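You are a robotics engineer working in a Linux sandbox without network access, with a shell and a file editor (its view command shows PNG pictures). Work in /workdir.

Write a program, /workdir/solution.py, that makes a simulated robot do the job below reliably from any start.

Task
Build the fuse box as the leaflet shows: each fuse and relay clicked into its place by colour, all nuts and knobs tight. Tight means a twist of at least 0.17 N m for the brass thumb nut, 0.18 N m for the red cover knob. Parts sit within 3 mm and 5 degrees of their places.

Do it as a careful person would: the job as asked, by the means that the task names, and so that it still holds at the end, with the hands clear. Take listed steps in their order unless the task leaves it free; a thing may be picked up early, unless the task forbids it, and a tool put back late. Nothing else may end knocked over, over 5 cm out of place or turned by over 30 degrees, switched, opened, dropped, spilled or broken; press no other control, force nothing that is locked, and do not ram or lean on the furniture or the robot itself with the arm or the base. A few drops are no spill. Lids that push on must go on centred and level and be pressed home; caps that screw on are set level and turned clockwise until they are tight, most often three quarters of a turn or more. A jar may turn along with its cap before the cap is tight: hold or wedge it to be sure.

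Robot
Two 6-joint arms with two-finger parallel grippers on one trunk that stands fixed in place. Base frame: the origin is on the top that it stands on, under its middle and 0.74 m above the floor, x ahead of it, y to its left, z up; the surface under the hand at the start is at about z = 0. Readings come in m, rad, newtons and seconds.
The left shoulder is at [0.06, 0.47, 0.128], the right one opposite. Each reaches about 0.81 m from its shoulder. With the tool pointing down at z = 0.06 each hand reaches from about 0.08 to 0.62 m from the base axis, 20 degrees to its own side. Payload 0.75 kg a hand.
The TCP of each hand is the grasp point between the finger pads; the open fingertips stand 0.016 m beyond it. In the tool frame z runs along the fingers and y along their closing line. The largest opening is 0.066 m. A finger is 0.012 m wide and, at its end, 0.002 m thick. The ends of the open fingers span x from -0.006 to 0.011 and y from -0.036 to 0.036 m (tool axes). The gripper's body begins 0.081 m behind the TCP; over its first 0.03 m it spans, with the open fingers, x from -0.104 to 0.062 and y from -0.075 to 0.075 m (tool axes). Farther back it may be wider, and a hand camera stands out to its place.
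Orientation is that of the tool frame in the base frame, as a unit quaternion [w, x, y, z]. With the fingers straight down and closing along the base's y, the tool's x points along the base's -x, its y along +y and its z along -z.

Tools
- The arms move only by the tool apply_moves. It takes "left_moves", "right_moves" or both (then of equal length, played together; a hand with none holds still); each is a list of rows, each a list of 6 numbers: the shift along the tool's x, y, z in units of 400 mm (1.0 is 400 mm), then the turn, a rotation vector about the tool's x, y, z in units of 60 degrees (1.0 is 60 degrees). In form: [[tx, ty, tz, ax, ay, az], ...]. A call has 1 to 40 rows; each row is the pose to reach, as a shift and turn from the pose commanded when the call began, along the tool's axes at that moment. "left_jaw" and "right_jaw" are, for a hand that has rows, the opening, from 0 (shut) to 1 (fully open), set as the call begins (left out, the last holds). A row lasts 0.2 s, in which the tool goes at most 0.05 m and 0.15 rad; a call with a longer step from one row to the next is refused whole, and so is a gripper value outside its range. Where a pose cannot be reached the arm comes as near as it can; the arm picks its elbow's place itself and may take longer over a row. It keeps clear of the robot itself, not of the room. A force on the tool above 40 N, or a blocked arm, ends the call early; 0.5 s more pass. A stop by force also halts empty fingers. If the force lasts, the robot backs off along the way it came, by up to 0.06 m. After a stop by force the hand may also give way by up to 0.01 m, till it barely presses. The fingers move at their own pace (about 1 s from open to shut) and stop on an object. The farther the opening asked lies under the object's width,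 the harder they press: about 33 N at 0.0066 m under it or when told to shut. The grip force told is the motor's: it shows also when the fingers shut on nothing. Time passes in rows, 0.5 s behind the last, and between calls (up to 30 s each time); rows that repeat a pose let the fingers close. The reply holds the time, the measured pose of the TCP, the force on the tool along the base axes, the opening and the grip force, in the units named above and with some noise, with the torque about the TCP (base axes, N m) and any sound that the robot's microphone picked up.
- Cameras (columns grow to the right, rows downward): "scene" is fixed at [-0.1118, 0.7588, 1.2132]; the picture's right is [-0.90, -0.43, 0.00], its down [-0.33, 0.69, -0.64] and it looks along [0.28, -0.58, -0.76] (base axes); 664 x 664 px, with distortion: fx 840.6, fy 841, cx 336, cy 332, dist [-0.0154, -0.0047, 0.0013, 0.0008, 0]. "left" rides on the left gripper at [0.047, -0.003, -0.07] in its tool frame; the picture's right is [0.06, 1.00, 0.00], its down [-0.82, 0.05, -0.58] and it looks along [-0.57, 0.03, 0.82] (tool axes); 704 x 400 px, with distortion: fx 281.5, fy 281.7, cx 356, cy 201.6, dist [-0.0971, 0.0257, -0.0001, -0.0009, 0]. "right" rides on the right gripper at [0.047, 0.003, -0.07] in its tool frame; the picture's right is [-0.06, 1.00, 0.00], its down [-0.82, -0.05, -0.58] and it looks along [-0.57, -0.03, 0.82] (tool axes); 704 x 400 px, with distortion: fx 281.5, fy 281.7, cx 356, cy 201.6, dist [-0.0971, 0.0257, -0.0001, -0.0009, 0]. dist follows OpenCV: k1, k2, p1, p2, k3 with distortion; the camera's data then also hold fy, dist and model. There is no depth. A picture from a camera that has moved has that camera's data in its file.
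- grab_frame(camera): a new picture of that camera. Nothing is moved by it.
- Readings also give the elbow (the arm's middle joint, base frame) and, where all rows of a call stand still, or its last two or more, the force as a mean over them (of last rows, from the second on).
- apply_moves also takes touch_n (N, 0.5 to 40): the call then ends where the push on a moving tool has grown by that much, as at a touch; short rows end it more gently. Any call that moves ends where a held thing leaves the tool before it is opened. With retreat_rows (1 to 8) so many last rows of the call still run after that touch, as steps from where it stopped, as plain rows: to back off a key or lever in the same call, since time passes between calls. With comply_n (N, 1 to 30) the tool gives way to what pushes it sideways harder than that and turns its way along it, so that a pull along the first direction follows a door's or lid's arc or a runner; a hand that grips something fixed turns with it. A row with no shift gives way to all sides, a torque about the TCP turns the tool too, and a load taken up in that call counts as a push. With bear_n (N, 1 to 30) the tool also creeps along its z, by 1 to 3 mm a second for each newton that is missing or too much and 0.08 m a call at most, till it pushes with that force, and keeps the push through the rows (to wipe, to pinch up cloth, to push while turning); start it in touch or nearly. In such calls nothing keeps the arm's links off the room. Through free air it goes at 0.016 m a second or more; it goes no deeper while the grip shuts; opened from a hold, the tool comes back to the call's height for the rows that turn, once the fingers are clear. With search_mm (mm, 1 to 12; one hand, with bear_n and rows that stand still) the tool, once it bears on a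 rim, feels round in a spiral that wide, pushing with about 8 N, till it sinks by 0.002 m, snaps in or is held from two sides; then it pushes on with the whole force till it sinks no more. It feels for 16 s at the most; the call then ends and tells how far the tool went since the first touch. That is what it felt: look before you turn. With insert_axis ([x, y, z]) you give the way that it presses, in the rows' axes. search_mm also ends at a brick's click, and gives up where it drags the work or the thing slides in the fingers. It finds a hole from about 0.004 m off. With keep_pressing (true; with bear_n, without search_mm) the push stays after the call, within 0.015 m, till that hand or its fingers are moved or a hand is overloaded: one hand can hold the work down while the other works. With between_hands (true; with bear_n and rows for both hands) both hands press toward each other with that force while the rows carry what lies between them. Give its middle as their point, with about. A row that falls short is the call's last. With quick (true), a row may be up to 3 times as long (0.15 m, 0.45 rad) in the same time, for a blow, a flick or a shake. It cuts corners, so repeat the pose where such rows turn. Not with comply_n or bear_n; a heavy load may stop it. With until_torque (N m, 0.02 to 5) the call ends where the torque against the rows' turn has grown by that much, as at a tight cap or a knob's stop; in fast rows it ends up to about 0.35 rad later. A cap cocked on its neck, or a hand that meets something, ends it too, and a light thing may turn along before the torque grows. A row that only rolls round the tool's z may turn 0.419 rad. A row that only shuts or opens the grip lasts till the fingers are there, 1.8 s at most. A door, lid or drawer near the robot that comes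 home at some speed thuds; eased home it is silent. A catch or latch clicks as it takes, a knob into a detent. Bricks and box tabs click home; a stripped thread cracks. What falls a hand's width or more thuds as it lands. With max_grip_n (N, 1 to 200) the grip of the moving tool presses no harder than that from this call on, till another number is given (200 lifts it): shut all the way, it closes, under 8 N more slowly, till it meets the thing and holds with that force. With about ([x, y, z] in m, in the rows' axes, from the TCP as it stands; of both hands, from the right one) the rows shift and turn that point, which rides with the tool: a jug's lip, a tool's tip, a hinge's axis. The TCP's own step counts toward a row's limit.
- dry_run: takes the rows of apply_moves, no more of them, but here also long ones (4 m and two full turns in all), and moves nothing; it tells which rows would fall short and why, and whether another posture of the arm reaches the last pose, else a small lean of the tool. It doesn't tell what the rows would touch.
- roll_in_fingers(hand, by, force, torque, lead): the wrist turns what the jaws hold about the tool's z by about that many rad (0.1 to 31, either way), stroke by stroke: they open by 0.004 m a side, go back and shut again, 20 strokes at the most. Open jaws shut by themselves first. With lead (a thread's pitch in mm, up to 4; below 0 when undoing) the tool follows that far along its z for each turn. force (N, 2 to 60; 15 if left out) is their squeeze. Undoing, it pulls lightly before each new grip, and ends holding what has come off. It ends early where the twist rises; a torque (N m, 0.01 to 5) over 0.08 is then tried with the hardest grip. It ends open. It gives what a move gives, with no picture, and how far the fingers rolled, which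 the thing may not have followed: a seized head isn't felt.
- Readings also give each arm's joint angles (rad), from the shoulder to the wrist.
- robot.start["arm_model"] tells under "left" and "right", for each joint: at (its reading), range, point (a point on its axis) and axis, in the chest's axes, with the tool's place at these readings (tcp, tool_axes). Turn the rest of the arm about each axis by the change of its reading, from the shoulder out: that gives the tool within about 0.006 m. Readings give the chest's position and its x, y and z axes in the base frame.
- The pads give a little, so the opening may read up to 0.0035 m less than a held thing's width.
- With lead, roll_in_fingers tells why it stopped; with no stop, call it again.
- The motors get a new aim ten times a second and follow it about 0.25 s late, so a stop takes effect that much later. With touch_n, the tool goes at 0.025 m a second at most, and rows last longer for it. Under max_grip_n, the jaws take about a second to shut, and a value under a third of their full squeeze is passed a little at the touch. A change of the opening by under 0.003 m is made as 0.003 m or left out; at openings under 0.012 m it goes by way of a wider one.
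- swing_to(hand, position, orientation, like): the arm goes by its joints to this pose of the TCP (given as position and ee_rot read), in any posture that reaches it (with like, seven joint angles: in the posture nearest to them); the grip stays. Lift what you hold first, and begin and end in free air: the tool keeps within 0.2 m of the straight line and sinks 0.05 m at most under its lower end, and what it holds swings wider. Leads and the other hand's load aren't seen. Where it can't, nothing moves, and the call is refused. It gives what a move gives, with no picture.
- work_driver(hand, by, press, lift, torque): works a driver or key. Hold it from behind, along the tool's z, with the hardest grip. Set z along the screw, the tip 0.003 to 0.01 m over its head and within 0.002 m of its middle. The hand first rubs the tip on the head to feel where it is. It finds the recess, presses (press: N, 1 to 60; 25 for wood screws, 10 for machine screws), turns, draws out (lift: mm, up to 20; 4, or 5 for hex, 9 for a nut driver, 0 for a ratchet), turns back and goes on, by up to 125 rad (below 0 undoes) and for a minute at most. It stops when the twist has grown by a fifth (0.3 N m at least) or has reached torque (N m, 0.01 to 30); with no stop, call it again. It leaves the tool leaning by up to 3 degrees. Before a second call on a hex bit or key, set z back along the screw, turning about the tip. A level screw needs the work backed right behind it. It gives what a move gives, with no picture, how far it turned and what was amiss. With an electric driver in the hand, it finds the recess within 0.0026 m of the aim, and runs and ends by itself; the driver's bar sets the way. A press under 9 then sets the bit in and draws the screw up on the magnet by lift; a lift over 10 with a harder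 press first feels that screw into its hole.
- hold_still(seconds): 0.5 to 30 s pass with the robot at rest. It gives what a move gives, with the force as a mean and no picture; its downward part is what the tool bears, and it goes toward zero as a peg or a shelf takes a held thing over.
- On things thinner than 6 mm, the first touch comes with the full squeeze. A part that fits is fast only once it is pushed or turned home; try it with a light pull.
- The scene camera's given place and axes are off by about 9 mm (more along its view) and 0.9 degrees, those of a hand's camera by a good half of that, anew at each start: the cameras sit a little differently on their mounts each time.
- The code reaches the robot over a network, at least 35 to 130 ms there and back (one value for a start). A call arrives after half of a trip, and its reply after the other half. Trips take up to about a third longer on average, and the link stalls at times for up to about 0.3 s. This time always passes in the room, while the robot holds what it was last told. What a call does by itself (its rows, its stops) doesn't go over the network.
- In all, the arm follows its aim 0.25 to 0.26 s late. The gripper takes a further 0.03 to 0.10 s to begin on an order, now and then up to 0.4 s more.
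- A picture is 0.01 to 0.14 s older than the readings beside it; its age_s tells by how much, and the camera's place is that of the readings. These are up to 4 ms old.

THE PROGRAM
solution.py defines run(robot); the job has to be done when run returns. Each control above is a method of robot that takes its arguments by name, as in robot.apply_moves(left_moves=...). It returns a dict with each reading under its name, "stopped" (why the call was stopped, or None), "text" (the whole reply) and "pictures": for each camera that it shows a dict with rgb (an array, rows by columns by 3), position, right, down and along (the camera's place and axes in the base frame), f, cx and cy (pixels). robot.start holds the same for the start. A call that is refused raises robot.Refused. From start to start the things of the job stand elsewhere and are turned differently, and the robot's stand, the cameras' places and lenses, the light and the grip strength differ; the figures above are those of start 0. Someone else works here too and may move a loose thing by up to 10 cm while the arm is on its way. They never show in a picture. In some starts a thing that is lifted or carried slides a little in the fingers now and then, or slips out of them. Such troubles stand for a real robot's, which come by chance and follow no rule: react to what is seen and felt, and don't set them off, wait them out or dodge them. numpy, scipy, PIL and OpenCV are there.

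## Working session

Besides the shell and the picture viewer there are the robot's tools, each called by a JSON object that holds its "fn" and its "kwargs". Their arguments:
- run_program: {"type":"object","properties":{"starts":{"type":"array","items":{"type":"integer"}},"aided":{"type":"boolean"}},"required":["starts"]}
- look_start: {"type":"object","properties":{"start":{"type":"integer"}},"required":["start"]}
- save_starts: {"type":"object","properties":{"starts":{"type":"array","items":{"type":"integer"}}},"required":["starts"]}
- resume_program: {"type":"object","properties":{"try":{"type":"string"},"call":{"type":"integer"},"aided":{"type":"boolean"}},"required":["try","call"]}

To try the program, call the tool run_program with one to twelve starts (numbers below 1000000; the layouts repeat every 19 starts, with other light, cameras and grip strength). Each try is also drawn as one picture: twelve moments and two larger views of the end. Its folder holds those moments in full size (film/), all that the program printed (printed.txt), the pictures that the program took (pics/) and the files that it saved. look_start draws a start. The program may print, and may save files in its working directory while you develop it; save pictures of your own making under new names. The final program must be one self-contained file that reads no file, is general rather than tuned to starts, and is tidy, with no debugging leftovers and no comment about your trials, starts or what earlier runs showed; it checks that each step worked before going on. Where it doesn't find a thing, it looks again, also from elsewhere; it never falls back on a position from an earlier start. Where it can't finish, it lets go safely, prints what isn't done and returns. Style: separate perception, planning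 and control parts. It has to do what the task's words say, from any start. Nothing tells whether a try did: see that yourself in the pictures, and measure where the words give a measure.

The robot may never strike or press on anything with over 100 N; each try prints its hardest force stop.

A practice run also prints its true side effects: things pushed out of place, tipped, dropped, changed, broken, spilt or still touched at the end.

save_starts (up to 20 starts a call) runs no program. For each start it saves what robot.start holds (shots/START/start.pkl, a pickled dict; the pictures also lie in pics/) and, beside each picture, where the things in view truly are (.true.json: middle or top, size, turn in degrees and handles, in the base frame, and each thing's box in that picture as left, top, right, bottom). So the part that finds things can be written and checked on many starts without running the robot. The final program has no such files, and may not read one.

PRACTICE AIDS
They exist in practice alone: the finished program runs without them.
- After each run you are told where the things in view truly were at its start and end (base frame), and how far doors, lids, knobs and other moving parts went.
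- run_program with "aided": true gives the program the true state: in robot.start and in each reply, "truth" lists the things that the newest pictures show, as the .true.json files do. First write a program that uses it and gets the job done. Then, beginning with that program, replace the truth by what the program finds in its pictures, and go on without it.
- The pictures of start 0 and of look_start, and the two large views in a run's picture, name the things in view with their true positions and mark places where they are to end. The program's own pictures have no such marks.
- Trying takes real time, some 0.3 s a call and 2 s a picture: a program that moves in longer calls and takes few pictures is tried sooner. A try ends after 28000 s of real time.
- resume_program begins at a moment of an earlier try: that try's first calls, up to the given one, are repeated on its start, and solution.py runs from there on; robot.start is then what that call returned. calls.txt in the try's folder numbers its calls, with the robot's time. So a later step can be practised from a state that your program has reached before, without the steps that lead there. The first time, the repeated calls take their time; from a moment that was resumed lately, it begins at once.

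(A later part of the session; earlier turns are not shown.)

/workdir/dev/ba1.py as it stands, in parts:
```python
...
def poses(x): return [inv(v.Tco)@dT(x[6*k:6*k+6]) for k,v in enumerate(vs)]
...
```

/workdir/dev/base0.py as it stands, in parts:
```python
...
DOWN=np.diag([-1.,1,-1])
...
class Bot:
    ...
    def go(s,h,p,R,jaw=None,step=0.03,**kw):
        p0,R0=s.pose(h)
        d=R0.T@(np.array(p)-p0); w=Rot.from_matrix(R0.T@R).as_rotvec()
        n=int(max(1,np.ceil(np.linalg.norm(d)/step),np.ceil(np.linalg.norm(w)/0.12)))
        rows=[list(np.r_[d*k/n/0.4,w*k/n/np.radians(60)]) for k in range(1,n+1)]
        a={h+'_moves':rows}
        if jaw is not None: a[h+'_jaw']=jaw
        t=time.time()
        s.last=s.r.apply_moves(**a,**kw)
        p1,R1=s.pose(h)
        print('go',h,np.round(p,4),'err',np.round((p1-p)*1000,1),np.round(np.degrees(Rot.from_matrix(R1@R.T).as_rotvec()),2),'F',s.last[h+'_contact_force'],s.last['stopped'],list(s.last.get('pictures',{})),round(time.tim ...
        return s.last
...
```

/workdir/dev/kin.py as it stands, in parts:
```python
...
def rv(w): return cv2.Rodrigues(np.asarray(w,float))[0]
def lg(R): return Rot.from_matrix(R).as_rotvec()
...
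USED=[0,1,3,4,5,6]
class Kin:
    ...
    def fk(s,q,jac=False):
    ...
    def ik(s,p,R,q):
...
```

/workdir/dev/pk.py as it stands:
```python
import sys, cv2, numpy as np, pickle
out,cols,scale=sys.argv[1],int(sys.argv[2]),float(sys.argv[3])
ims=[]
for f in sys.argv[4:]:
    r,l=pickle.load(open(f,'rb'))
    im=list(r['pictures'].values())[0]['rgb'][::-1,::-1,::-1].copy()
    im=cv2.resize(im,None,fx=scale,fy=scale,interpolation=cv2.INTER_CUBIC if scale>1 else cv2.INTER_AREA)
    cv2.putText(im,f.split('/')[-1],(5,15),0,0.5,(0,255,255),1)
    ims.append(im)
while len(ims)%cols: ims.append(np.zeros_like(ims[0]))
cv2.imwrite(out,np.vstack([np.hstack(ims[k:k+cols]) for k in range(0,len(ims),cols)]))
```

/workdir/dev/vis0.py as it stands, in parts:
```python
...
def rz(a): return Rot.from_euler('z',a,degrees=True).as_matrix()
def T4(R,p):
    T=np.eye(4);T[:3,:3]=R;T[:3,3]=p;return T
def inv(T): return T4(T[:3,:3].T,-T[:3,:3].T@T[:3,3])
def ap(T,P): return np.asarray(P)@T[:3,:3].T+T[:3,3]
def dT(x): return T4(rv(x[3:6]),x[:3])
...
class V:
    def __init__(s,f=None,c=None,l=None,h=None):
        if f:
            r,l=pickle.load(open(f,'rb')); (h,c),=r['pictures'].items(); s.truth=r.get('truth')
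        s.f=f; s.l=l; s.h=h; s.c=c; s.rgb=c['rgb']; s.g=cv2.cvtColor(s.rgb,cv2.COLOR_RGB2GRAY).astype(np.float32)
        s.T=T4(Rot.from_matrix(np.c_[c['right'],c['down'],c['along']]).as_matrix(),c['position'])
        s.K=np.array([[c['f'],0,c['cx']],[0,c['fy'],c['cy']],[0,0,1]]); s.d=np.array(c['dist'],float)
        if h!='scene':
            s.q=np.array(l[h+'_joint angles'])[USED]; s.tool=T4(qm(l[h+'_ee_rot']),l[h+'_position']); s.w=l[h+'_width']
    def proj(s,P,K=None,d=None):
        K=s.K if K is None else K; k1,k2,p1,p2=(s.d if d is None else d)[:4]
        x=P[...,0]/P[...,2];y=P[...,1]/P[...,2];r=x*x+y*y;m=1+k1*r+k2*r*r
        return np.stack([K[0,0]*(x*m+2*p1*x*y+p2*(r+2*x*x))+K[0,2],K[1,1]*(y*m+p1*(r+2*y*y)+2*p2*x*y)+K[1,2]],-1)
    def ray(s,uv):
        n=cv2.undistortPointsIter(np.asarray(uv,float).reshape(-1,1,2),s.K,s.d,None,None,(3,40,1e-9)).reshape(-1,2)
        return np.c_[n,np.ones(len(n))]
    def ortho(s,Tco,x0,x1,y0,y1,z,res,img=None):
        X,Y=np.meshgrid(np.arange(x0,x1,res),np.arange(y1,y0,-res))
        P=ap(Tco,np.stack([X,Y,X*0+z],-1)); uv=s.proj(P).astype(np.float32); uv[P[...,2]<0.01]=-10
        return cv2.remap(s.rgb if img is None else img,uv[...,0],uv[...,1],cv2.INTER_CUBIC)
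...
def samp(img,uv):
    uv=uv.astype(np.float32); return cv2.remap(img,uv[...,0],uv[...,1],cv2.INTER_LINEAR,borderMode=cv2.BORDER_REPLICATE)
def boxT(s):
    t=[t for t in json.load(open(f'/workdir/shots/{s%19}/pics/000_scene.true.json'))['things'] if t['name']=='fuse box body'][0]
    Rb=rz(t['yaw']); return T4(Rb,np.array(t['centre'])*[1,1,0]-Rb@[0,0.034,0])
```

View /workdir/tmp/a.png

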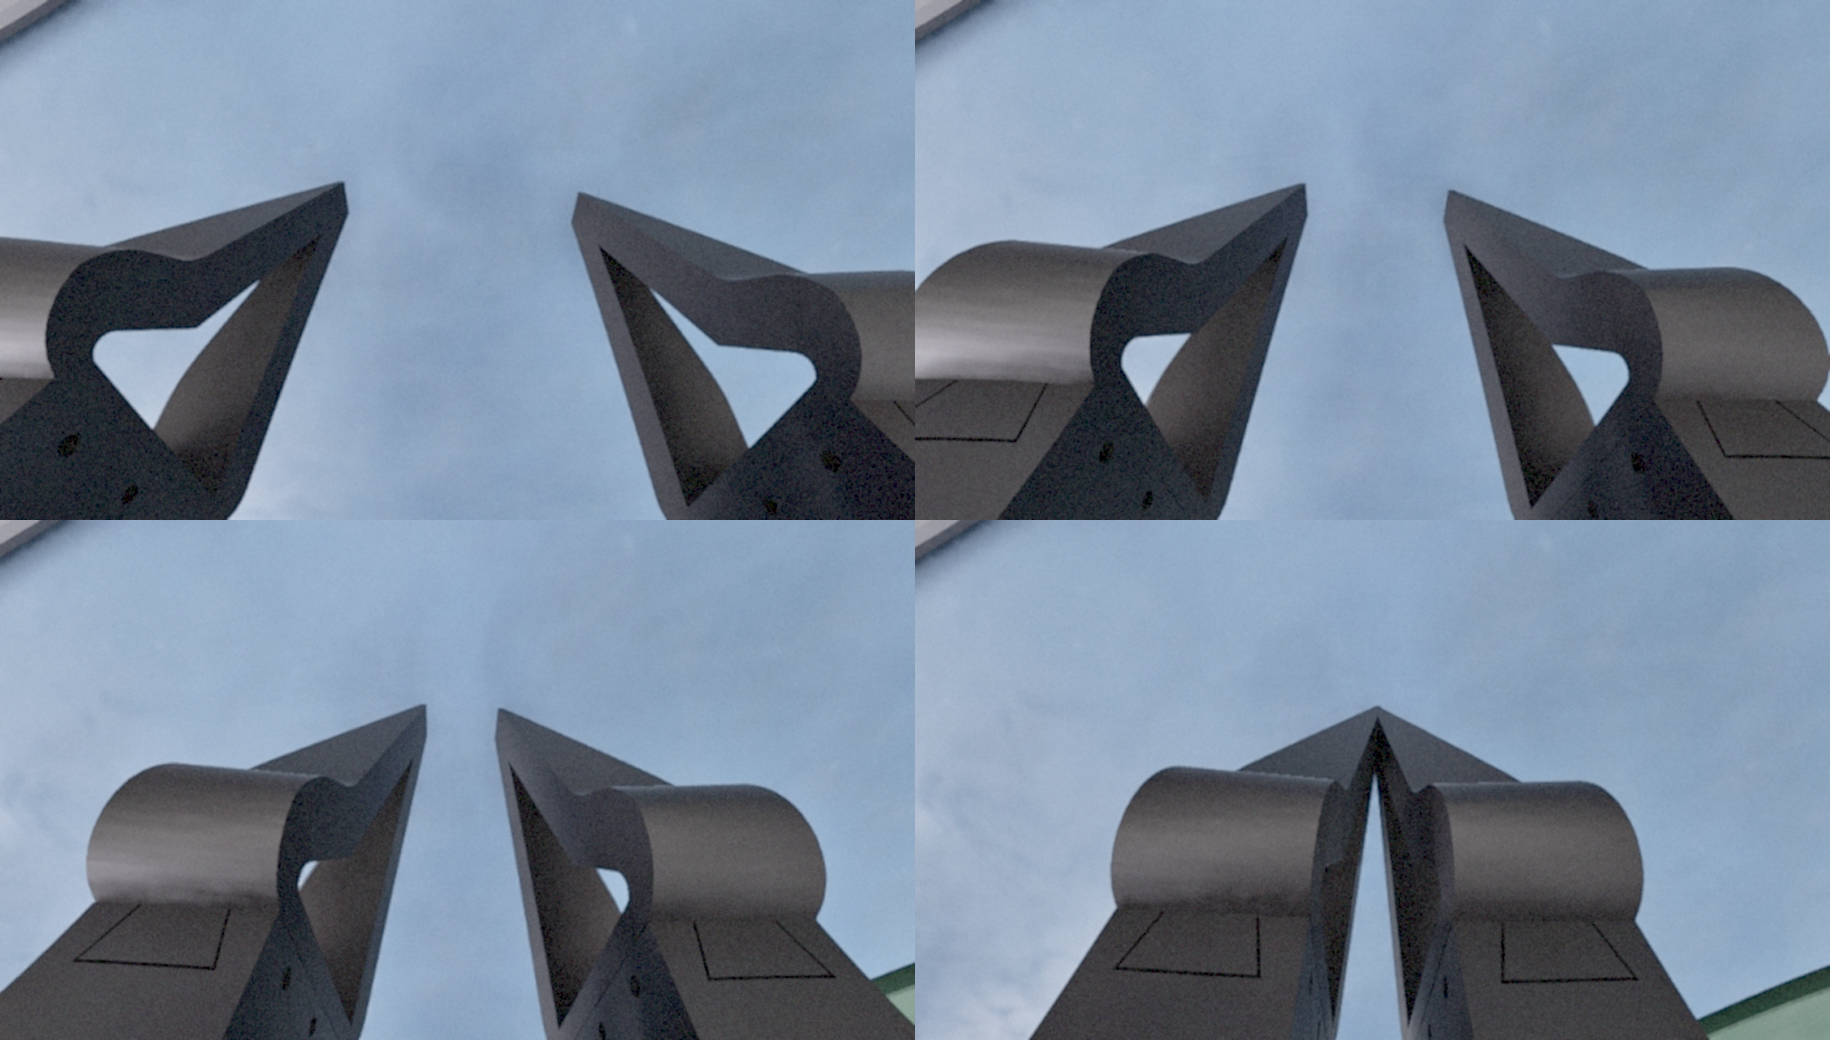

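```bash
cd /workdir/dev; cat > fing.py <<'EOF'
from vis0 import *
from scipy.optimize import least_squares
import scipy.sparse as sp
def mount(h):
    sg=1 if h=='left' else -1
    r=np.array([0.06*sg,0.9982,0]); a=np.array([-0.5735,0.0345*sg,0.8185]); 
    return T4(Rot.from_matrix(np.c_[r,np.cross(a,r),a]).as_matrix(),[0.047,-0.003*sg,-0.07])
groups=[]
for s in range(20):
    d=pickle.load(open(f'../shots/{s}/start.pkl','rb'))
    for h in ('left','right'):
        vs=[V(c=d['pictures'][h],l=d,h=h)]
        if h=='right': vs+=[V(f) for f in sorted(glob.glob(f'../runs/003_start{s}/*jaw.pkl')+glob.glob(f'../runs/004_start{s}/*jawR.pkl'))]
        else: vs+=[V(f) for f in sorted(glob.glob(f'../runs/004_start{s}/*jawL.pkl'))]
        groups.append((s,h,[v for v in vs if v.w>0.015]))
# initial model from start 16 left by triangulation
v=[g for g in groups if g[:2]==(16,'left')][0][2][1]; M=mount('left')
def tri(a,b,w):
    r=v.ray(np.array([a,b])/1.3)@M[:3,:3].T; r/=r[:,2:]; k=w/(r[1,1]-r[0,1]); return (r[0]+r[1])/2*k
A=tri((343,181),(580,191),.066);Bp=tri((348,211),(571,222),.066);C=tri((247,485),(652,480),.0695);O=tri((110,245),(805,271),.09)
c=np.array([0.006,0,0.016])-A; print(c,A+c,Bp+c,C+c,O+c)
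m=np.array([O+c,A+c,A+c,Bp+c,C+c]); m[:,1]=[0.012,0.001,0,0,0.00175]
segs=[(0,1,np.linspace(0.25,0.95,14)),(2,3,np.linspace(0.25,0.75,5)),(3,4,np.linspace(0.05,0.9,20))]
def pts(m,w):
    P=[];D=[]
    for sg in (-1,1):
        q=(m+[0,w/2,0])*[1,sg,1]
        for a,b,t in segs:
            P.append(q[a]+t[:,None]*(q[b]-q[a])); D.append(np.tile((q[b]-q[a])*sg,(len(t),1)))
    return np.vstack(P),np.vstack(D)
def cam(h,x): M=mount(h); return T4(rv(x[3:])@M[:3,:3],M[:3,3]+x[:3])
def uvn(v,m,x):
    P,D=pts(m,v.w); T=inv(cam(v.h,x)); uv=v.proj(ap(T,P)); t=v.proj(ap(T,P+1e-3*D))-uv; t/=np.linalg.norm(t,axis=1)[:,None]
    return uv,np.c_[-t[:,1],t[:,0]],t
X=[]
for s,h,vs in groups:
    v=vs[-1] if 0 else vs[0]; g=cv2.GaussianBlur(v.rgb[...,2].astype(np.float32),(0,0),1.5)
    G=np.stack(np.meshgrid(np.arange(-12,12.1,1),np.arange(-10,10.1,1),np.arange(-16,16.1,2)),-1).reshape(-1,3)/1000
    P,D=pts(m,v.w); _,n,_=uvn(v,m,np.zeros(6))
    uv=v.proj(ap(inv(mount(h)),P[None]-G[:,None]))
    sc=np.clip(samp(g,uv+3*n)-samp(g,uv-3*n),-40,40).mean(1); X.append(np.r_[G[sc.argmax()],0,0,0])
X=np.array(X)
def meas(v,m,x,reach):
    uv,n,t=uvn(v,m,x); ts=np.arange(-reach-1,reach+1.01,0.5); g=cv2.GaussianBlur(v.rgb[...,2].astype(np.float32),(0,0),0.8)
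    pr=np.mean([samp(g,uv[:,None]+ts[None,:,None]*n[:,None]+a*t[:,None]) for a in(-2,-1,0,1,2)],0)
    d=pr[:,2:]-pr[:,:-2]; k=d[:,1:-1].argmax(1)+1; i=np.arange(len(d)); a,b,c=d[i,k-1],d[i,k],d[i,k+1]
    off=ts[k+1]+0.5*np.clip(0.5*(a-c)/(a-2*b+c-1e-6),-1,1)
    return uv+off[:,None]*n,n,(b>12)&(uv[:,1]<395)&(uv[:,0]>5)&(uv[:,0]<698)
m0=m.copy()
for reach in (6,4,2,2):
    ms=[[meas(v,m,x,reach) for v in g[2]] for g,x in zip(groups,X)]
    def r(z):
        m=z[:15].reshape(5,3); out=[((m-m0)*np.array([[30,30,1e4],[30,30,1e4],[30,30,1e4],[30,30,30],[30,30,1e4]])).ravel()]
        for g,x,mm in zip(groups,z[15:].reshape(-1,6),ms):
            T=inv(cam(g[1],x))
            o=[((v.proj(ap(T,pts(m,v.w)[0]))-e)*n).sum(1)*ok for v,(e,n,ok) in zip(g[2],mm)]
            out.append(np.concatenate(o+[x*0.2/np.array([.004,.004,.004,.006,.006,.006])]))
        r.n=[len(o) for o in out]; return np.concatenate(out)
    z=np.r_[m.ravel(),X.ravel()]; r(z)
    S=sp.lil_matrix((sum(r.n),len(z))); S[:,:15]=1; cs=np.cumsum(r.n)
    for k in range(len(groups)): S[cs[k]:cs[k+1],15+6*k:21+6*k]=1
    from scipy.optimize._numdiff import approx_derivative
    for it in range(8):
        f=r(z); J=approx_derivative(r,z,sparsity=S,abs_step=1e-6,method='2-point').toarray(); w=1/(1+(f/(0.25*reach))**2); w[:15]=1
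        z=z-np.linalg.solve(J.T@(J*w[:,None]),J.T@(w*f))
    m=z[:15].reshape(5,3);X=z[15:].reshape(-1,6); f=r(z); print(np.median(np.abs(f[f!=0])))
print(m*1000)
for g,x,a,b in zip(groups,X,cs,cs[1:]):
    if len(g[2])>1 or g[0]<6: print(g[:2],x[:3]*1000,np.degrees(x[3:]),round(np.std(f[a:b]),2),(f[a:b]!=0).sum())
print(X.mean(0)*1000,X.std(0)*1000,np.abs(X).max(0)*1000)
pickle.dump({g[:2]:cam(g[1],x) for g,x in zip(groups,X)},open('../tmp/mounts.pkl','wb'))
EOF
time python3 fing.py
```

```text
[ 0.05 -0.   -0.08] [0.01 0.   0.02] [-0.    0.    0.02] [-0.02 -0.   -0.05] [ 0.02 -0.   -0.04]
0.12154251958959794
0.09433484426628969
0.07456244866858586
0.08744735221237931
[[ 20.39  26.05 -42.13]
 [  8.79   0.77  16.  ]
 [ -5.9   -3.    16.  ]
 [ -0.14  -0.2   13.98]
 [-24.24   6.54 -51.57]]
(0, 'left') [-3.4   2.8   2.97] [ 1.03 -0.41  2.49] 0.23 58
(0, 'right') [-0.22  1.64 -0.12] [0.13 0.21 0.13] 0.24 440
(1, 'left') [-0.46  0.59  2.94] [-0.25  0.08 -0.32] 0.12 308
(1, 'right') [ 0.63 -6.25 -3.56] [ 0.29 -0.07  0.38] 0.13 310
(2, 'left') [ -4.12 -10.54   7.51] [-0.38 -0.54 -2.26] 0.6 65
(2, 'right') [-1.03  4.31 -0.69] [ 0.52 -0.13 -0.21] 0.7 71
(3, 'left') [ 0.1  -6.38  2.65] [-1.13  0.41 -2.28] 0.58 73
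(3, 'right') [-2.48  4.66  1.03] [-0.2   0.35  0.78] 0.25 441
(4, 'left') [-3.9  -4.81 -2.17] [1.21 0.41 1.98] 0.2 63
(4, 'right') [ 4.41  0.55 -7.31] [-0.12 -0.13 -0.25] 0.16 77
(5, 'left') [-0.91 -2.74 -5.15] [0.09 0.33 0.2 ] 0.12 83
(5, 'right') [0.22 1.37 2.22] [-0.03  0.28 -0.  ] 0.11 73
(16, 'left') [ 0.62 -2.84 -3.75] [-0.67 -0.07 -0.47] 0.92 196
(16, 'right') [-0.89  2.12  0.51] [ 0.15  0.12 -0.25] 0.21 304
[ 0.3  -1.25 -0.32 -1.53 -0.31 -3.79] [ 4.13  3.99  5.5   9.57  4.77 17.99] [12.39 10.54 10.53 23.97  9.95 47.82]
real	0m10.169s
user	0m13.520s
sys	0m0.420s
```

```bash
cd /workdir/dev; python3 - <<'EOF'
s=open('fing.py').read()
s=s.replace("m=np.array([O+c,A+c,A+c,Bp+c,C+c]); m[:,1]=[0.012,0.001,0,0,0.00175]","m=np.array([[18,20,-29],[8.8,.77,16],[8.8,0,16],[-2.5,0,16],[-22,6,-45]])/1000")
s=s.replace("[[30,30,1e4],[30,30,1e4],[30,30,1e4],[30,30,30],[30,30,1e4]]","[[30,30,1e4],[30,30,1e4],[1e4,300,1e4],[30,300,1e4],[30,30,1e4]]")
s=s.replace("for reach in (6,4,2,2)","for reach in (6,5,4,3,2,2)")
s=s.replace("v=vs[-1] if 0 else vs[0]","v=vs[1] if len(vs)>1 else vs[0]")
s+='''
ims=[]
for g,x in zip(groups,X):
    if g[:2] in((16,'left'),(1,'right')):
      for v in (g[2][1],g[2][-1]):
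        im=cv2.resize((255*(v.rgb[:,:,::-1]/255.)**0.5).astype(np.uint8),None,fx=2,fy=2)
        for p in uvn(v,m,x)[0]: cv2.circle(im,tuple(int(a) for a in p*2+1),1,(0,0,255),-1)
        ims.append(im[200:700,200:1100])
cv2.imwrite('../tmp/a.png',np.vstack([np.hstack(ims[:2]),np.hstack(ims[2:])]))
'''
open('fing.py','w').write(s)
EOF
python3 fing.py
```

```text
[ 0.05 -0.   -0.08] [0.01 0.   0.02] [-0.    0.    0.02] [-0.02 -0.   -0.05] [ 0.02 -0.   -0.04]
0.09561047270876366
0.08886654866332055
0.0845067847057312
0.07932820620140818
0.07515059997258969
0.07690247009107634
[[ 18.11  21.45 -29.  ]
 [  9.09   1.97  16.  ]
 [  8.8   -0.09  16.  ]
 [ -0.62  -0.14  16.  ]
 [-23.02   6.13 -45.  ]]
(0, 'left') [-3.24 -1.13  8.2 ] [-0.   -0.58  0.22] 0.44 63
(0, 'right') [-0.46  1.66  2.64] [0.15 0.21 0.15] 0.2 459
(1, 'left') [-0.71  0.55  5.74] [-0.26  0.08 -0.34] 0.12 316
(1, 'right') [ 0.42 -6.22 -0.77] [ 0.3 -0.1  0.4] 0.14 310
(2, 'left') [-4.08 -6.96  7.11] [ 0.58 -0.36 -0.06] 0.39 64
(2, 'right') [-1.3   4.47  2.16] [ 0.65 -0.12 -0.18] 0.43 75
(3, 'left') [-0.24 -6.45  5.28] [-1.15  0.51 -2.32] 0.45 78
(3, 'right') [-2.72  4.67  3.79] [-0.19  0.35  0.79] 0.27 454
(4, 'left') [-4.18 -7.91  3.18] [0.38 0.27 0.17] 0.4 63
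(4, 'right') [ 4.15  0.67 -4.57] [-0.07 -0.1  -0.22] 0.27 81
(5, 'left') [-1.09 -2.7  -2.35] [0.12 0.28 0.21] 0.08 83
(5, 'right') [-0.05  1.36  4.97] [-0.02  0.32 -0.02] 0.1 80
(16, 'left') [ 2.88  0.82 -9.12] [-0.26  0.1   0.64] 0.12 285
(16, 'right') [-1.19  2.16  3.22] [ 0.16  0.18 -0.22] 0.22 313
[ 0.12 -1.19  2.23 -1.4  -0.11 -3.55] [ 4.15  3.93  5.65  8.43  4.82 14.3 ] [12.11 10.47 13.17 24.19 10.46 48.24]
```

View /workdir/tmp/a.png

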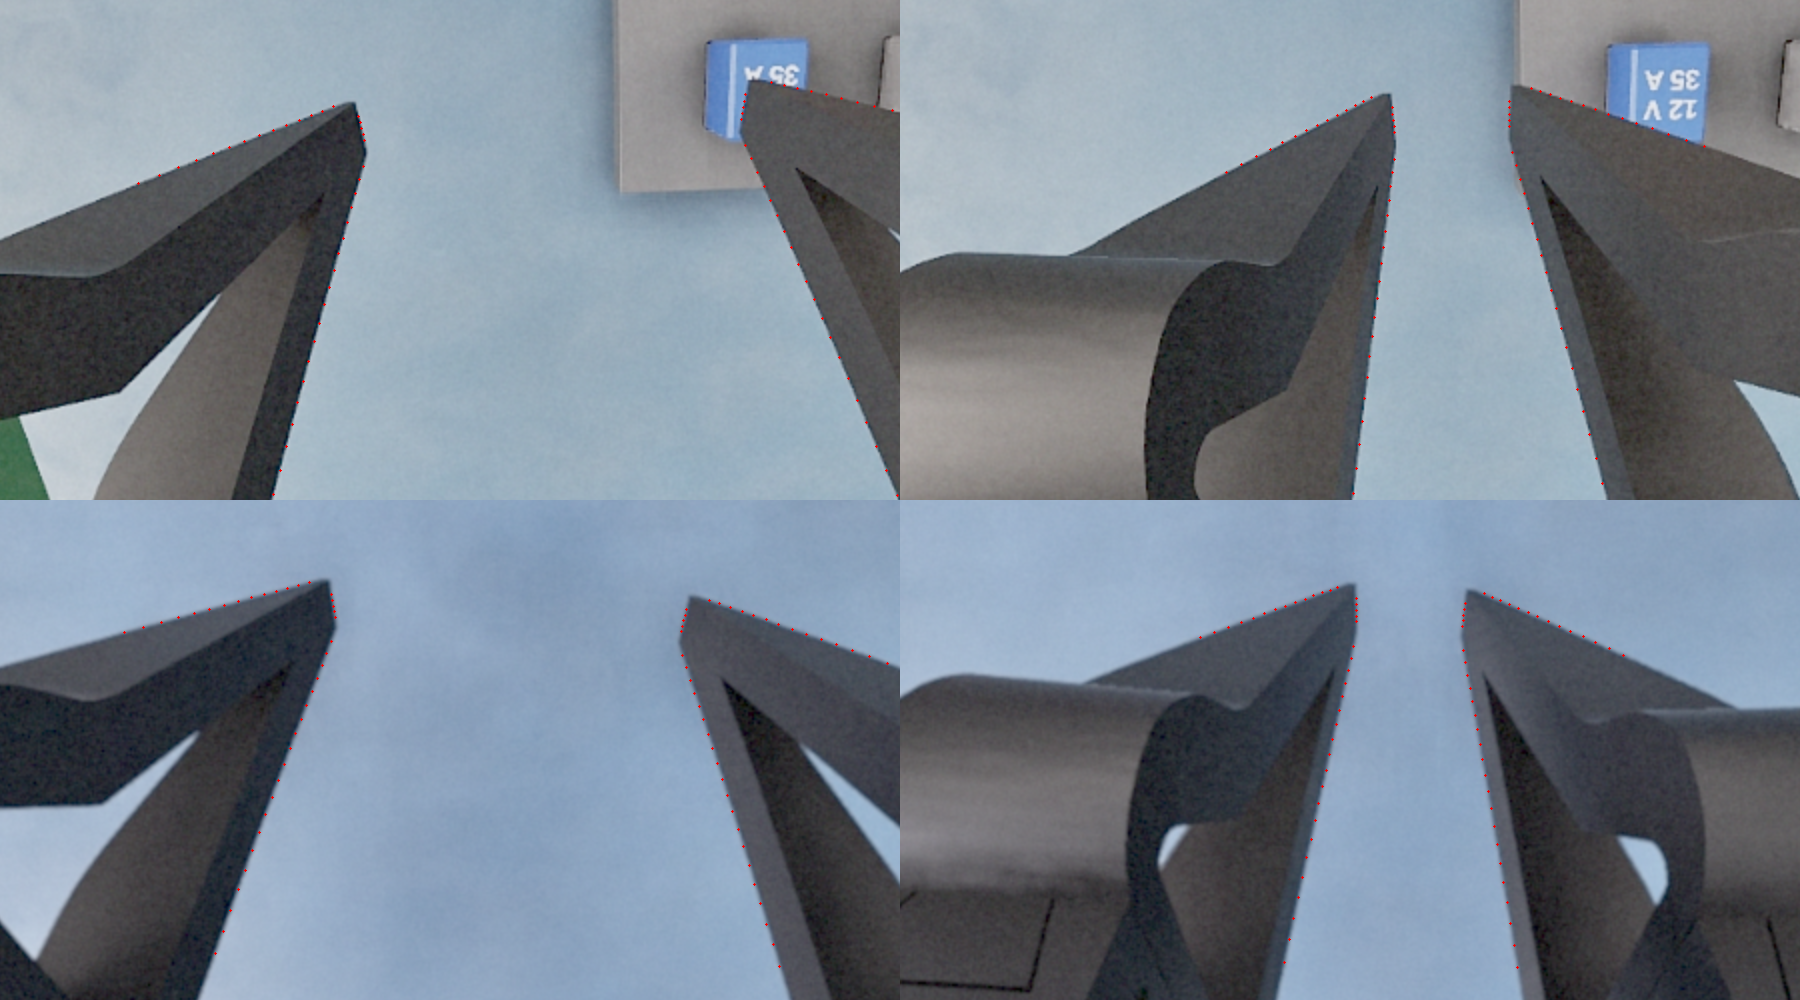

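```bash
cd /workdir/dev
cat > box1.py <<'EOF'
from vis0 import *
from scipy.optimize import least_squares
G0=np.array([-77,15,-24.4,11.6,31.8,-72,32,25.8,24.7,30.8])/1000
def boxpts(G):
    P=[];D=[]
    for x0,p,y,w,h,n in ((*G[:5],8),(*G[5:10],4)):
        for i in range(n):
            for sg in(-1,1):
                for t in np.linspace(-.38,.38,5): P.append([x0+p*i+sg*w/2,y+t*h,.03]);D.append([0,1,0])
                for t in ([-.15,.15] if n==8 else np.linspace(-.33,.33,4)): P.append([x0+p*i+t*w,y+sg*h/2,.03]);D.append([1,0,0])
    return np.array(P),np.array(D,float)
def ridge(v,T,G,reach):
    P,D=boxpts(G); Q=ap(T,P); uv=v.proj(Q); t=v.proj(ap(T,P+1e-3*D))-uv; t/=np.linalg.norm(t,axis=1)[:,None]; n=np.c_[-t[:,1],t[:,0]]
    ts=np.arange(-reach-3,reach+3.01,0.5); g=cv2.GaussianBlur(v.g,(0,0),0.7)
    pr=np.mean([samp(g,uv[:,None]+ts[None,:,None]*n[:,None]+a*t[:,None]) for a in(-1,0,1)],0)
    d=pr[:,5:-5]-0.5*(pr[:,:-10]+pr[:,10:]); ts=ts[5:-5]
    k=(d*np.exp(-0.3*(ts/reach)**2))[:,1:-1].argmax(1)+1; i=np.arange(len(d)); a,b,c=d[i,k-1],d[i,k],d[i,k+1]
    off=ts[k]+0.5*np.clip(0.5*(a-c)/(a-2*b+c-1e-6),-1,1)
    return uv+off[:,None]*n,n,(b>20)&(uv[:,1]<395)&(uv[:,1]>5)&(uv[:,0]>5)&(uv[:,0]<698)
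def fitbox(v,T,G,reaches=(4,3,2,1.5)):
    P=boxpts(G)[0]
    for reach in reaches:
        e,n,ok=ridge(v,T,G,reach)
        o=least_squares(lambda x:np.r_[((v.proj(ap(T@dT(x),P))-e)*n).sum(1)[ok],x*10],np.zeros(6),loss='cauchy',f_scale=reach/4,max_nfev=8)
        T=T@dT(o.x)
    return T,(np.abs(o.fun)<0.5).sum()-6,np.median(np.abs(o.fun))
def search(v,T,yaws,scales):
    res=0.001; th=np.clip(cv2.morphologyEx(v.g,cv2.MORPH_TOPHAT,np.ones((9,9))),0,80)
    o=cv2.GaussianBlur(v.ortho(T,-0.16,0.12,-0.12,0.12,0.03,res,th),(0,0),1); c=[]; P=boxpts(G0)[0]
    for y in yaws:
        for s in scales:
            tm=np.zeros((140,200),np.float32); Q=P@rz(y).T*s
            for q in Q: tm[int(round(70-q[1]/res)),int(round(120+q[0]/res))]=1
            tm=cv2.GaussianBlur(tm,(0,0),1.3)-cv2.GaussianBlur(tm,(0,0),5); m=cv2.matchTemplate(o,tm,cv2.TM_CCORR); _,sc,_,(a,b)=cv2.minMaxLoc(m)
            p=np.array([-0.16+(a+120)*res,0.12-(b+70)*res,0.03]); e=inv(T)[:3,3]; p=e+(p-e)/s
            c.append((sc,T@T4(rz(y),p-[0,0,0.03])))
    c.sort(key=lambda a:-a[0])
    return max((fitbox(v,t,G0) for _,t in c[:5]),key=lambda a:a[1])
if __name__=='__main__':
  out=[]
  for s in (1,16):
    B=boxT(s); C=np.eye(4)
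    for f in sorted(glob.glob(f'../runs/004_start{s}/*box.pkl')):
        v=V(f); T,n,e=search(v,C@inv(v.T)@B,np.arange(-8,8.1,2),np.arange(0.88,1.13,0.03)); print(s,f[-11:-8],n,round(e,2),end=' | ')
        if n>60: out.append([s,f,T]); C=T@inv(B)@v.T
  vs=[V(o[1]) for o in out]; G=G0
  for it in range(2):
    ms=[ridge(v,o[2],G,1.5) for v,o in zip(vs,out)]
    def r(z):
        G=G0+np.r_[0,0,0,z[:7]]; P=boxpts(G)[0]; res=[]
        for v,o,(e,n,ok),x in zip(vs,out,ms,z[17:].reshape(-1,6)):
            c=z[7:12] if o[0]==1 else z[12:17]
            res.append(((v.proj(ap(o[2]@dT(x),P),v.K+np.array([[c[0],0,c[2]],[0,c[1],c[3]],[0,0,0]]),v.d+[c[4],0,0,0,0])-e)*n).sum(1)[ok])
        return np.concatenate(res)
    o=least_squares(r,np.zeros(17+6*len(vs)),loss='cauchy',f_scale=0.3,x_scale='jac',max_nfev=8); G=G0+np.r_[0,0,0,o.x[:7]]
    print('\n',G*1000,o.x[7:17]*np.tile([1,1,1,1,100],2),np.median(np.abs(o.fun)))
  for v,o in zip(vs,out): o[2]=fitbox(v,o[2],G,(1.5,1.5))[0]
  pickle.dump(out,open('../tmp/box1.pkl','wb'))
EOF
time python3 box1.py
cat > cal1.py <<'EOF'
from vis0 import *
from scipy.optimize import least_squares
out=pickle.load(open('../tmp/box1.pkl','rb')); M=pickle.load(open('../tmp/mounts.pkl','rb'))
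for s in (1,16):
    K=Kin(pickle.load(open(f'../shots/{s}/start.pkl','rb'))['arm_model']['right'])
    vs=[(V(f),T) for a,f,T in out if a==s]; B=boxT(s)
    qs=[K.ik(v.tool[:3,3],v.tool[:3,:3],v.q) for v,T in vs]
    def r(z):
        res=[]
        for (v,T),q in zip(vs,qs):
            p,R=K.fk(q+z[:6]); tool=B@dT(np.r_[z[6:9],0,0,z[9]])@inv(T)@inv(M[s,'right'])@dT(z[10:16])
            res.append(np.r_[(tool[:3,3]-p)*1000,lg(tool[:3,:3]@R.T)*250])
        return np.r_[np.ravel(res),0.5*z/np.r_[[.05]*6,.0007,.0007,.002,.005,.003,.0003,.001,.002,.004,.002]]
    o=least_squares(r,np.zeros(16))
    print(s,'joint',np.degrees(o.x[:6]),'box',o.x[6:10]*1000,'tool',o.x[10:]*1000)
    print(np.c_[r(o.x*0)[:-16].reshape(-1,6)*[1,1,1,.229,.229,.229],o.fun[:-16].reshape(-1,6)*[1,1,1,.229,.229,.229]])
EOF
python3 cal1.py
```

```text
1 004 168 0.18 | 1 005 152 0.24 | 1 006 137 0.25 | 1 007 106 0.34 | 1 008 68 0.33 | 1 009 56 0.17 | 1 010 93 0.29 | 1 011 112 0.26 | 1 012 86 0.3 | 1 013 108 0.31 | 1 014 141 0.2 | 1 015 13 0.11 | 1 016 119 0.18 | 1 017 175 0.2 | 1 018 127 0.27 | 1 019 43 0.23 | 1 020 110 0.17 | 16 004 120 0.26 | 16 005 128 0.34 | 16 006 111 0.28 | 16 007 102 0.36 | 16 008 68 0.52 | 16 009 58 0.42 | 16 010 107 0.37 | 16 011 118 0.3 | 16 012 88 0.29 | 16 013 115 0.32 | 16 014 104 0.3 | 16 015 12 0.02 | 16 016 96 0.25 | 16 017 138 0.25 | 16 018 112 0.27 | 16 019 47 0.19 | 16 020 101 0.28 | 
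 [-77.    15.   -24.4   11.22  31.25 -72.48  31.99  25.61  24.25  30.25] [ 1.08  0.96 -0.86  0.21  0.07 -0.5  -0.71 -0.8  -0.78 -0.01] 0.06178070962827677

 [-77.    15.   -24.4   11.22  31.25 -72.49  31.99  25.61  24.26  30.25] [ 0.96  0.87 -0.85  0.06  0.06 -0.44 -0.62 -0.93 -0.75 -0.03] 0.0620803545841204
1 joint [ 0.52  0.02  0.17 -0.9  -0.65  0.05] box [0.04 0.2  0.85 3.98] tool [ 0.7   0.01  0.3   1.95  2.06 -0.  ]
[[ 0.77  0.9  -3.26  0.09 -0.91  0.13  0.27  0.02  0.05  0.11  0.23 -0.04]
 [ 0.33  1.12 -3.27 -0.02 -1.08  0.16 -0.09  0.36  0.05  0.12  0.04 -0.03]
 [ 0.56  1.26 -1.66  0.31 -1.06  0.64  0.11 -0.35 -0.17  0.02 -0.01  0.04]
 [ 0.31  1.31 -1.63  0.23 -1.02  0.65  0.02 -0.22 -0.21 -0.03  0.01 -0.02]
 [ 0.33  1.42 -1.47  0.11 -1.15  0.68  0.13 -0.12 -0.03 -0.09 -0.12  0.01]
 [ 0.4   1.72 -1.43  0.27 -1.08  0.57 -0.01  0.16  0.12  0.08 -0.    0.02]
 [-0.27  1.59 -1.65  0.11 -1.35  0.5  -0.52 -0.16 -0.11 -0.1  -0.25  0.03]
 [ 0.92  1.18 -1.22 -0.   -1.04  0.53  0.12  0.04  0.24 -0.09  0.02 -0.1 ]
 [ 0.86  0.5  -2.32 -0.13 -1.11  0.4   0.17  0.4   0.49  0.08 -0.04 -0.04]
 [-0.16  2.32 -0.63  0.44 -0.92  0.87 -0.08 -0.34 -0.28 -0.01 -0.08 -0.05]
 [ 0.49  2.   -1.34  0.26 -0.96  0.58 -0.09  0.14  0.12  0.05  0.   -0.  ]
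 [ 0.15  2.08 -1.61  0.24 -0.83  0.63  0.12 -0.03 -0.17  0.05  0.01  0.02]
 [-0.37  2.45 -1.76  0.16 -0.83  0.55 -0.11  0.08 -0.26 -0.08  0.01  0.01]
 [-0.63  2.04 -1.38  0.04 -0.93  0.6  -0.14  0.08  0.11 -0.07 -0.15  0.01]]
16 joint [-2.31 -0.57  0.39  4.81  1.46  0.08] box [ -0.7   -0.49   0.76 -16.6 ] tool [ 0.62  0.01  0.73  1.73  2.91 -0.01]
[[ -0.49  -3.36   8.72   2.06   4.38  -1.78   0.     0.08  -0.08  -0.07   0.02   0.04]
 [  0.58  -3.42   8.77   2.34   4.21  -1.72   0.2    0.05  -0.26  -0.18   0.05   0.03]
 [ -2.17  -6.37   2.8    1.29   4.2   -3.2   -0.01  -0.04   0.05   0.05  -0.18  -0.03]
 [ -1.57  -6.29   2.72   1.28   4.09  -3.56  -0.2    0.09  -0.03  -0.03  -0.1   -0.01]
 [ -0.58  -6.68   3.18   1.68   4.59  -3.39   0.1   -0.14   0.02   0.33   0.35   0.06]
 [ -1.46  -6.47   3.44   1.42   4.31  -3.09  -0.02  -0.19   0.16  -0.07  -0.08  -0.17]
 [ -0.88  -7.12   3.66   1.22   4.56  -2.44  -0.19   0.02   0.19  -0.03  -0.03   0.01]
 [ -2.92  -3.79   2.34   2.23   3.94  -3.27  -0.06   0.12  -0.05  -0.01  -0.02   0.01]
 [ -0.88  -0.46   6.68   2.95   3.82  -2.83   0.24   0.17  -0.02   0.     0.15   0.03]
 [ -2.4  -11.29  -3.3    0.77   3.92  -4.04  -0.    -0.07   0.11  -0.01  -0.1    0.01]
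 [ -2.87  -4.47   2.26   2.06   4.35  -3.04   0.26  -0.07  -0.13   0.1    0.03   0.05]
 [ -3.35  -4.39   2.22   1.94   4.43  -3.14   0.01  -0.02  -0.18   0.04  -0.02   0.05]
 [ -2.36  -6.18   3.03   1.38   4.75  -2.93  -0.08  -0.19  -0.01   0.01   0.03  -0.02]
 [ -4.12  -4.97   2.54   1.59   4.6   -3.16   0.04  -0.14   0.18   0.03   0.01   0.03]]
real	0m15.881s
user	0m18.653s
sys	0m0.196s
```

```bash
cd /workdir/dev
cat > sag.py <<'EOF'
from vis0 import *
rows=[]
for s in (1,16):
    am=pickle.load(open(f'../shots/{s}/start.pkl','rb'))['arm_model']; KK={h:Kin(am[h]) for h in am}
    log=pickle.load(open(f'../runs/004_start{s}/log2.pkl','rb'))
    for (h0,p0,R0,l0),(h,p,R,l) in zip(log[64:],log[65:]):
        if l['stopped']: break
        if h0!=h: continue
        K=KK[h]; q=np.array(l[h+'_joint angles'])[USED]; qc=K.ik(p,R,q); qp=K.ik(p+(p0-p)*0.2,R@rv(lg(R.T@R0)*0.2),q)
        pp,RR,J=K.fk(q,True)
        wr=pp-RR[:,2]*0.2; el=np.array(l[h+'_elbow']); sh=np.array([.06,.47 if h=='left' else -.47,.128]); u=(wr-sh)*[1,1,0]; u/=np.linalg.norm(u)
        rows.append(np.r_[q-qc,qc-qp,(el-sh)@u,(wr-el)@u,-J[2,4],-J[2,3],J.T@np.r_[l[h+'_contact_force'],l[h+'_moment']],s,h=='left'])
D=np.array(rows)
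for j in range(6):
    m=np.abs(D[:,6+j])>0.008; d=D[m]; sg=np.sign(d[:,6+j]); one=sg*0+1
    A={1:np.c_[sg,one,d[:,12],d[:,13],sg*d[:,12]],2:np.c_[sg,one,d[:,13]-0.28,d[:,14]],4:np.c_[sg,one,d[:,14]],3:np.c_[sg,one,d[:,15]]}.get(j,np.c_[sg,one])
    A=np.c_[A,d[:,6+j].clip(-.06,.06)]
    c=np.linalg.lstsq(A,d[:,j],rcond=None)[0]; r=d[:,j]-A@c
    c2=np.linalg.lstsq(A,d[:,16+j],rcond=None)[0]
    print(j+1,m.sum(),c*1000,'rms',round(r.std()*1000,2),'tau',c2,[ (round(1000*r[k].mean(),1),round(1000*(r*sg)[k].mean(),1)) for k in ((d[:,22]==1)&(d[:,23]==0),(d[:,22]==16)&(d[:,23]==0),d[:,23]==1)].__repr__().replace('np.float64',''))
EOF
python3 sag.py; python3 pk.py ../tmp/a.png 2 1.2 ../runs/004_start1/02[4689]_rack.pkl
```

```text
1 73 [-1.17 -1.41  4.96] rms 3.32 tau [-0.07  0.01  0.64] [((-1.7), (-0.4)), ((0.3), (-0.3)), ((1.5), (0.8))]
2 70 [ -5.42  -1.18  46.73  35.89 -30.24 -71.29] rms 2.65 tau [-0.02 -2.69  1.81 10.25 -0.55  4.32] [((-0.0), (-1.1)), ((0.0), (0.5)), ((-0.0), (0.5))]
3 67 [ -7.47   8.52   4.65  -3.06 -15.08] rms 3.37 tau [ -1.59   0.12   7.29  -0.01 -13.36] [((0.6), (-1.1)), ((-0.7), (0.2)), ((0.2), (0.7))]
4 35 [-2.25  0.49 50.91 -6.85] rms 2.26 tau [-0.08 -0.03  1.06  0.86] [((-0.0), (0.7)), ((0.0), (0.1)), ((0.0), (-0.7))]
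5 63 [-3.93  0.04 24.79 -9.56] rms 3.04 tau [ 0.64  0.02  2.08 12.77] [((-1.2), (-1.0)), ((0.9), (0.7)), ((0.2), (0.1))]
6 76 [-2.64 -2.25 -3.84] rms 4.36 tau [ 0.    0.   -0.07] [((-1.8), (0.4)), ((-0.2), (-0.8)), ((2.3), (0.4))]
```

View /workdir/tmp/a.png

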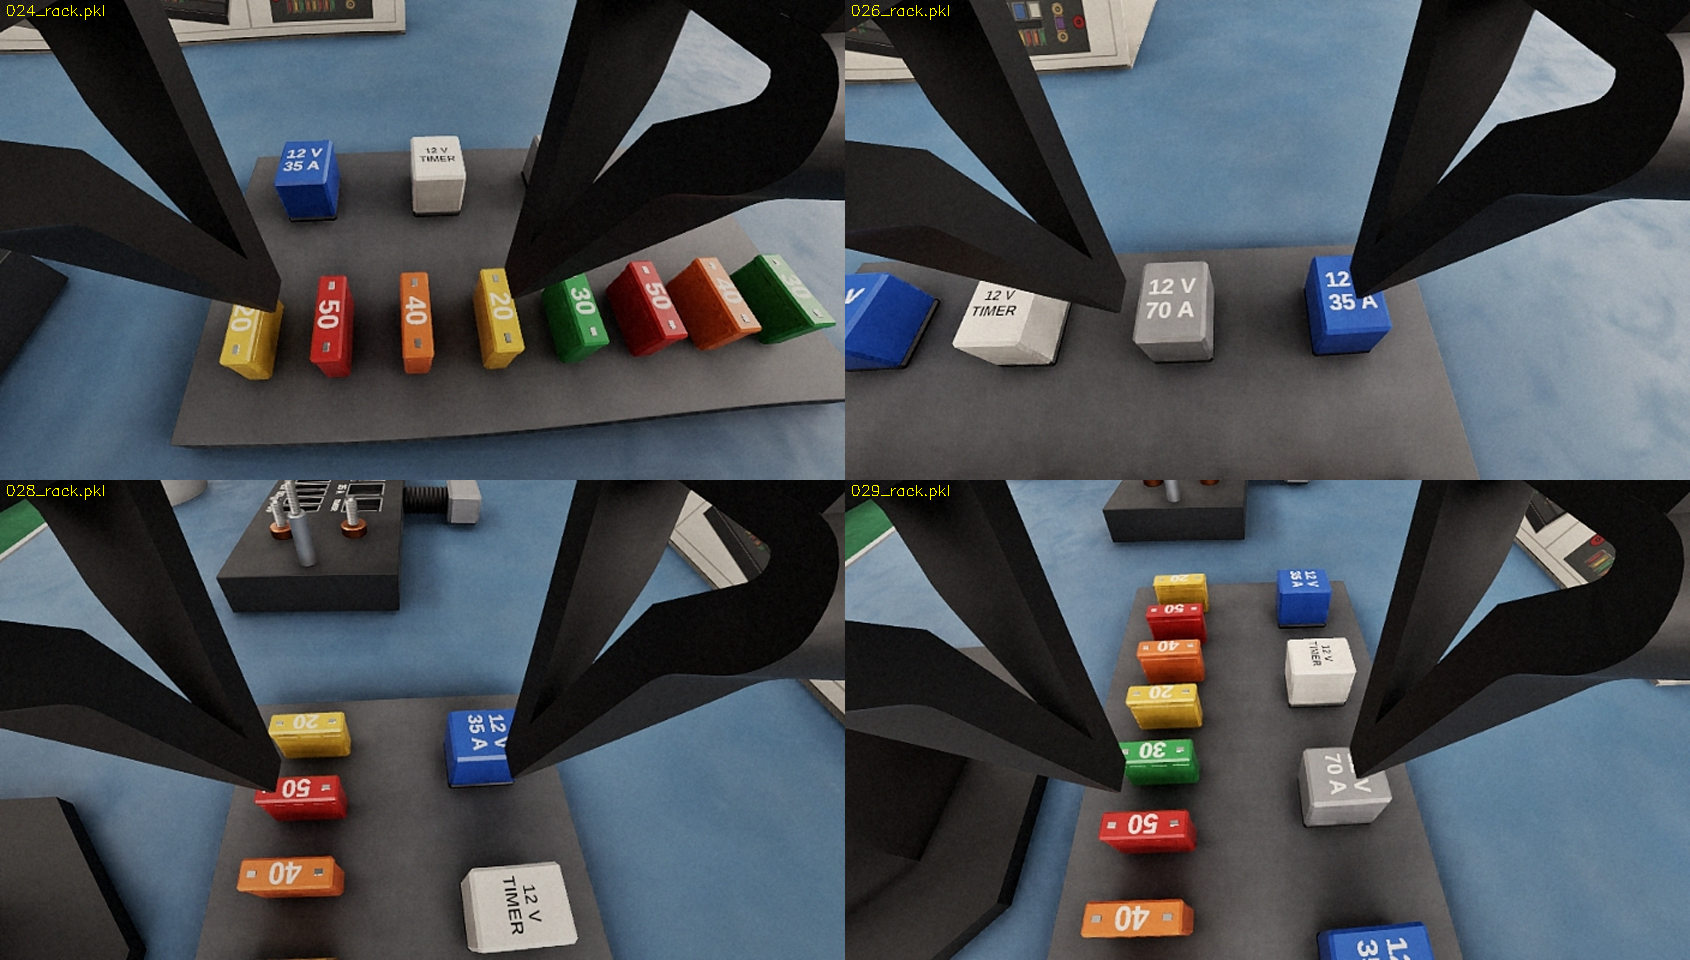

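```bash
cd /workdir; cat dev/kin.py dev/base0.py > solution.py; cat >> solution.py <<'EOF'
import sys
def quat(R):
    q=Rot.from_matrix(R).as_quat(); return [float(q[3]),float(q[0]),float(q[1]),float(q[2])]
def run(robot):
    sys.stdout=open('log.txt','w',buffering=1)
    np.set_printoptions(precision=1,suppress=True,linewidth=170)
    b=Bot(robot); h='right'; K=Kin(robot.start['arm_model'][h]); S={}; log=[]
    rng=np.random.default_rng(0)
    def swing(p,R):
        b.last=robot.swing_to(hand=h,position=list(map(float,p)),orientation=quat(R)); S['c']=(np.array(p),R)
    def Q(): return np.array(b.last['right_joint angles'])[USED]
    def rows(tag,poses,**kw):
        p0,R0=S['c']
        b.last=robot.apply_moves(right_moves=[list(np.r_[R0.T@(p-p0)/0.4,lg(R0.T@R)/np.radians(60)]) for p,R in poses],**kw); S['c']=poses[-1]
        log.append((tag,[K.ik(p,R,Q()) for p,R in poses],{k:v for k,v in b.last.items() if k not in('truth',)}))
    def jr(tag,qs,**kw): rows(tag,[K.fk(q) for q in qs],**kw)
    def show(tag): print(tag,b.last['time'],np.array(b.last['right_position'])*1000,S['c'][0]*1000,b.last['right_contact_force'],b.last['stopped'],{k:v for k,v in b.last.items() if not k.startswith(('left','right_','chest','right joints')) and k not in('text','time','stopped','truth','pictures')})
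    swing([0.42,-0.6,0.08],DOWN); q0=K.ik(*S['c'],Q())
    rows('x',[S['c']]*5,right_jaw=0)
    fr=np.array([3,11,8,3,4,3])/1000
    jr('x',[q0+fr*a for a in(2.5,-2,1.6,-1.3,1,-.7,0)])
    for k in range(20): rows('const',[S['c']])
    for k in range(10): rows('const4',[S['c']]*4)
    for k in range(8):
        b.last=robot.hold_still(seconds=0.5); log.append(('hold',[q0],b.last))
    for k in range(25):
        q=q0+rng.normal(0,0.003,6); jr('appr',[q-0.03,q-0.02,q-0.01,q])
    for k in range(20):
        q=q0+rng.normal(0,0.003,6); jr('slow',[q-0.03,q-0.02,q-0.012,q-0.007,q-0.004,q-0.002,q,q])
    for k in range(20):
        q=q0+rng.normal(0,0.003,6); jr('dith',[q+(fr+0.002)*a for a in(2.5,-2,1.6,-1.3,1,-.7,0)])
    p,R=S['c']
    rows('touch',[(p-[0,0,0.01*k],R) for k in range(1,9)],touch_n=6); show('touch6')
    S['c']=b.pose(h); p,R=S['c']
    rows('x',[S['c']]*2); show('still')
    for d in (0,4,8,12,16,20,24,28,20,12,4,-4,-12,-20):
        rows('press',[(p-[0,0,0.001*d],R)]*3); show('press')
    rows('bear',[S['c']]*8,bear_n=5); show('bear5')
    rows('x',[S['c']]*2); show('still')
    rows('bear',[S['c']]*8,bear_n=20); show('bear20')
    rows('x',[S['c']]*2); show('still')
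    rows('bear',[S['c']]*8,bear_n=10,keep_pressing=True); show('bear10keep')
    rows('x',[S['c']]*2); show('still')
    rows('bear',[S['c']]*3,bear_n=12,search_mm=3); show('search')
    rows('x',[S['c']]*2); show('still')
    p,R=S['c']
    rows('x',[(p+[0,0,0.03],R)]*2); show('up')
    pickle.dump((log,q0),open('log.pkl','wb'))
    b.last=robot.roll_in_fingers(hand=h,by=3,lead=1.25,torque=0.25); show('roll'); print(b.last['text'])
EOF
```

```text
(no output)
```

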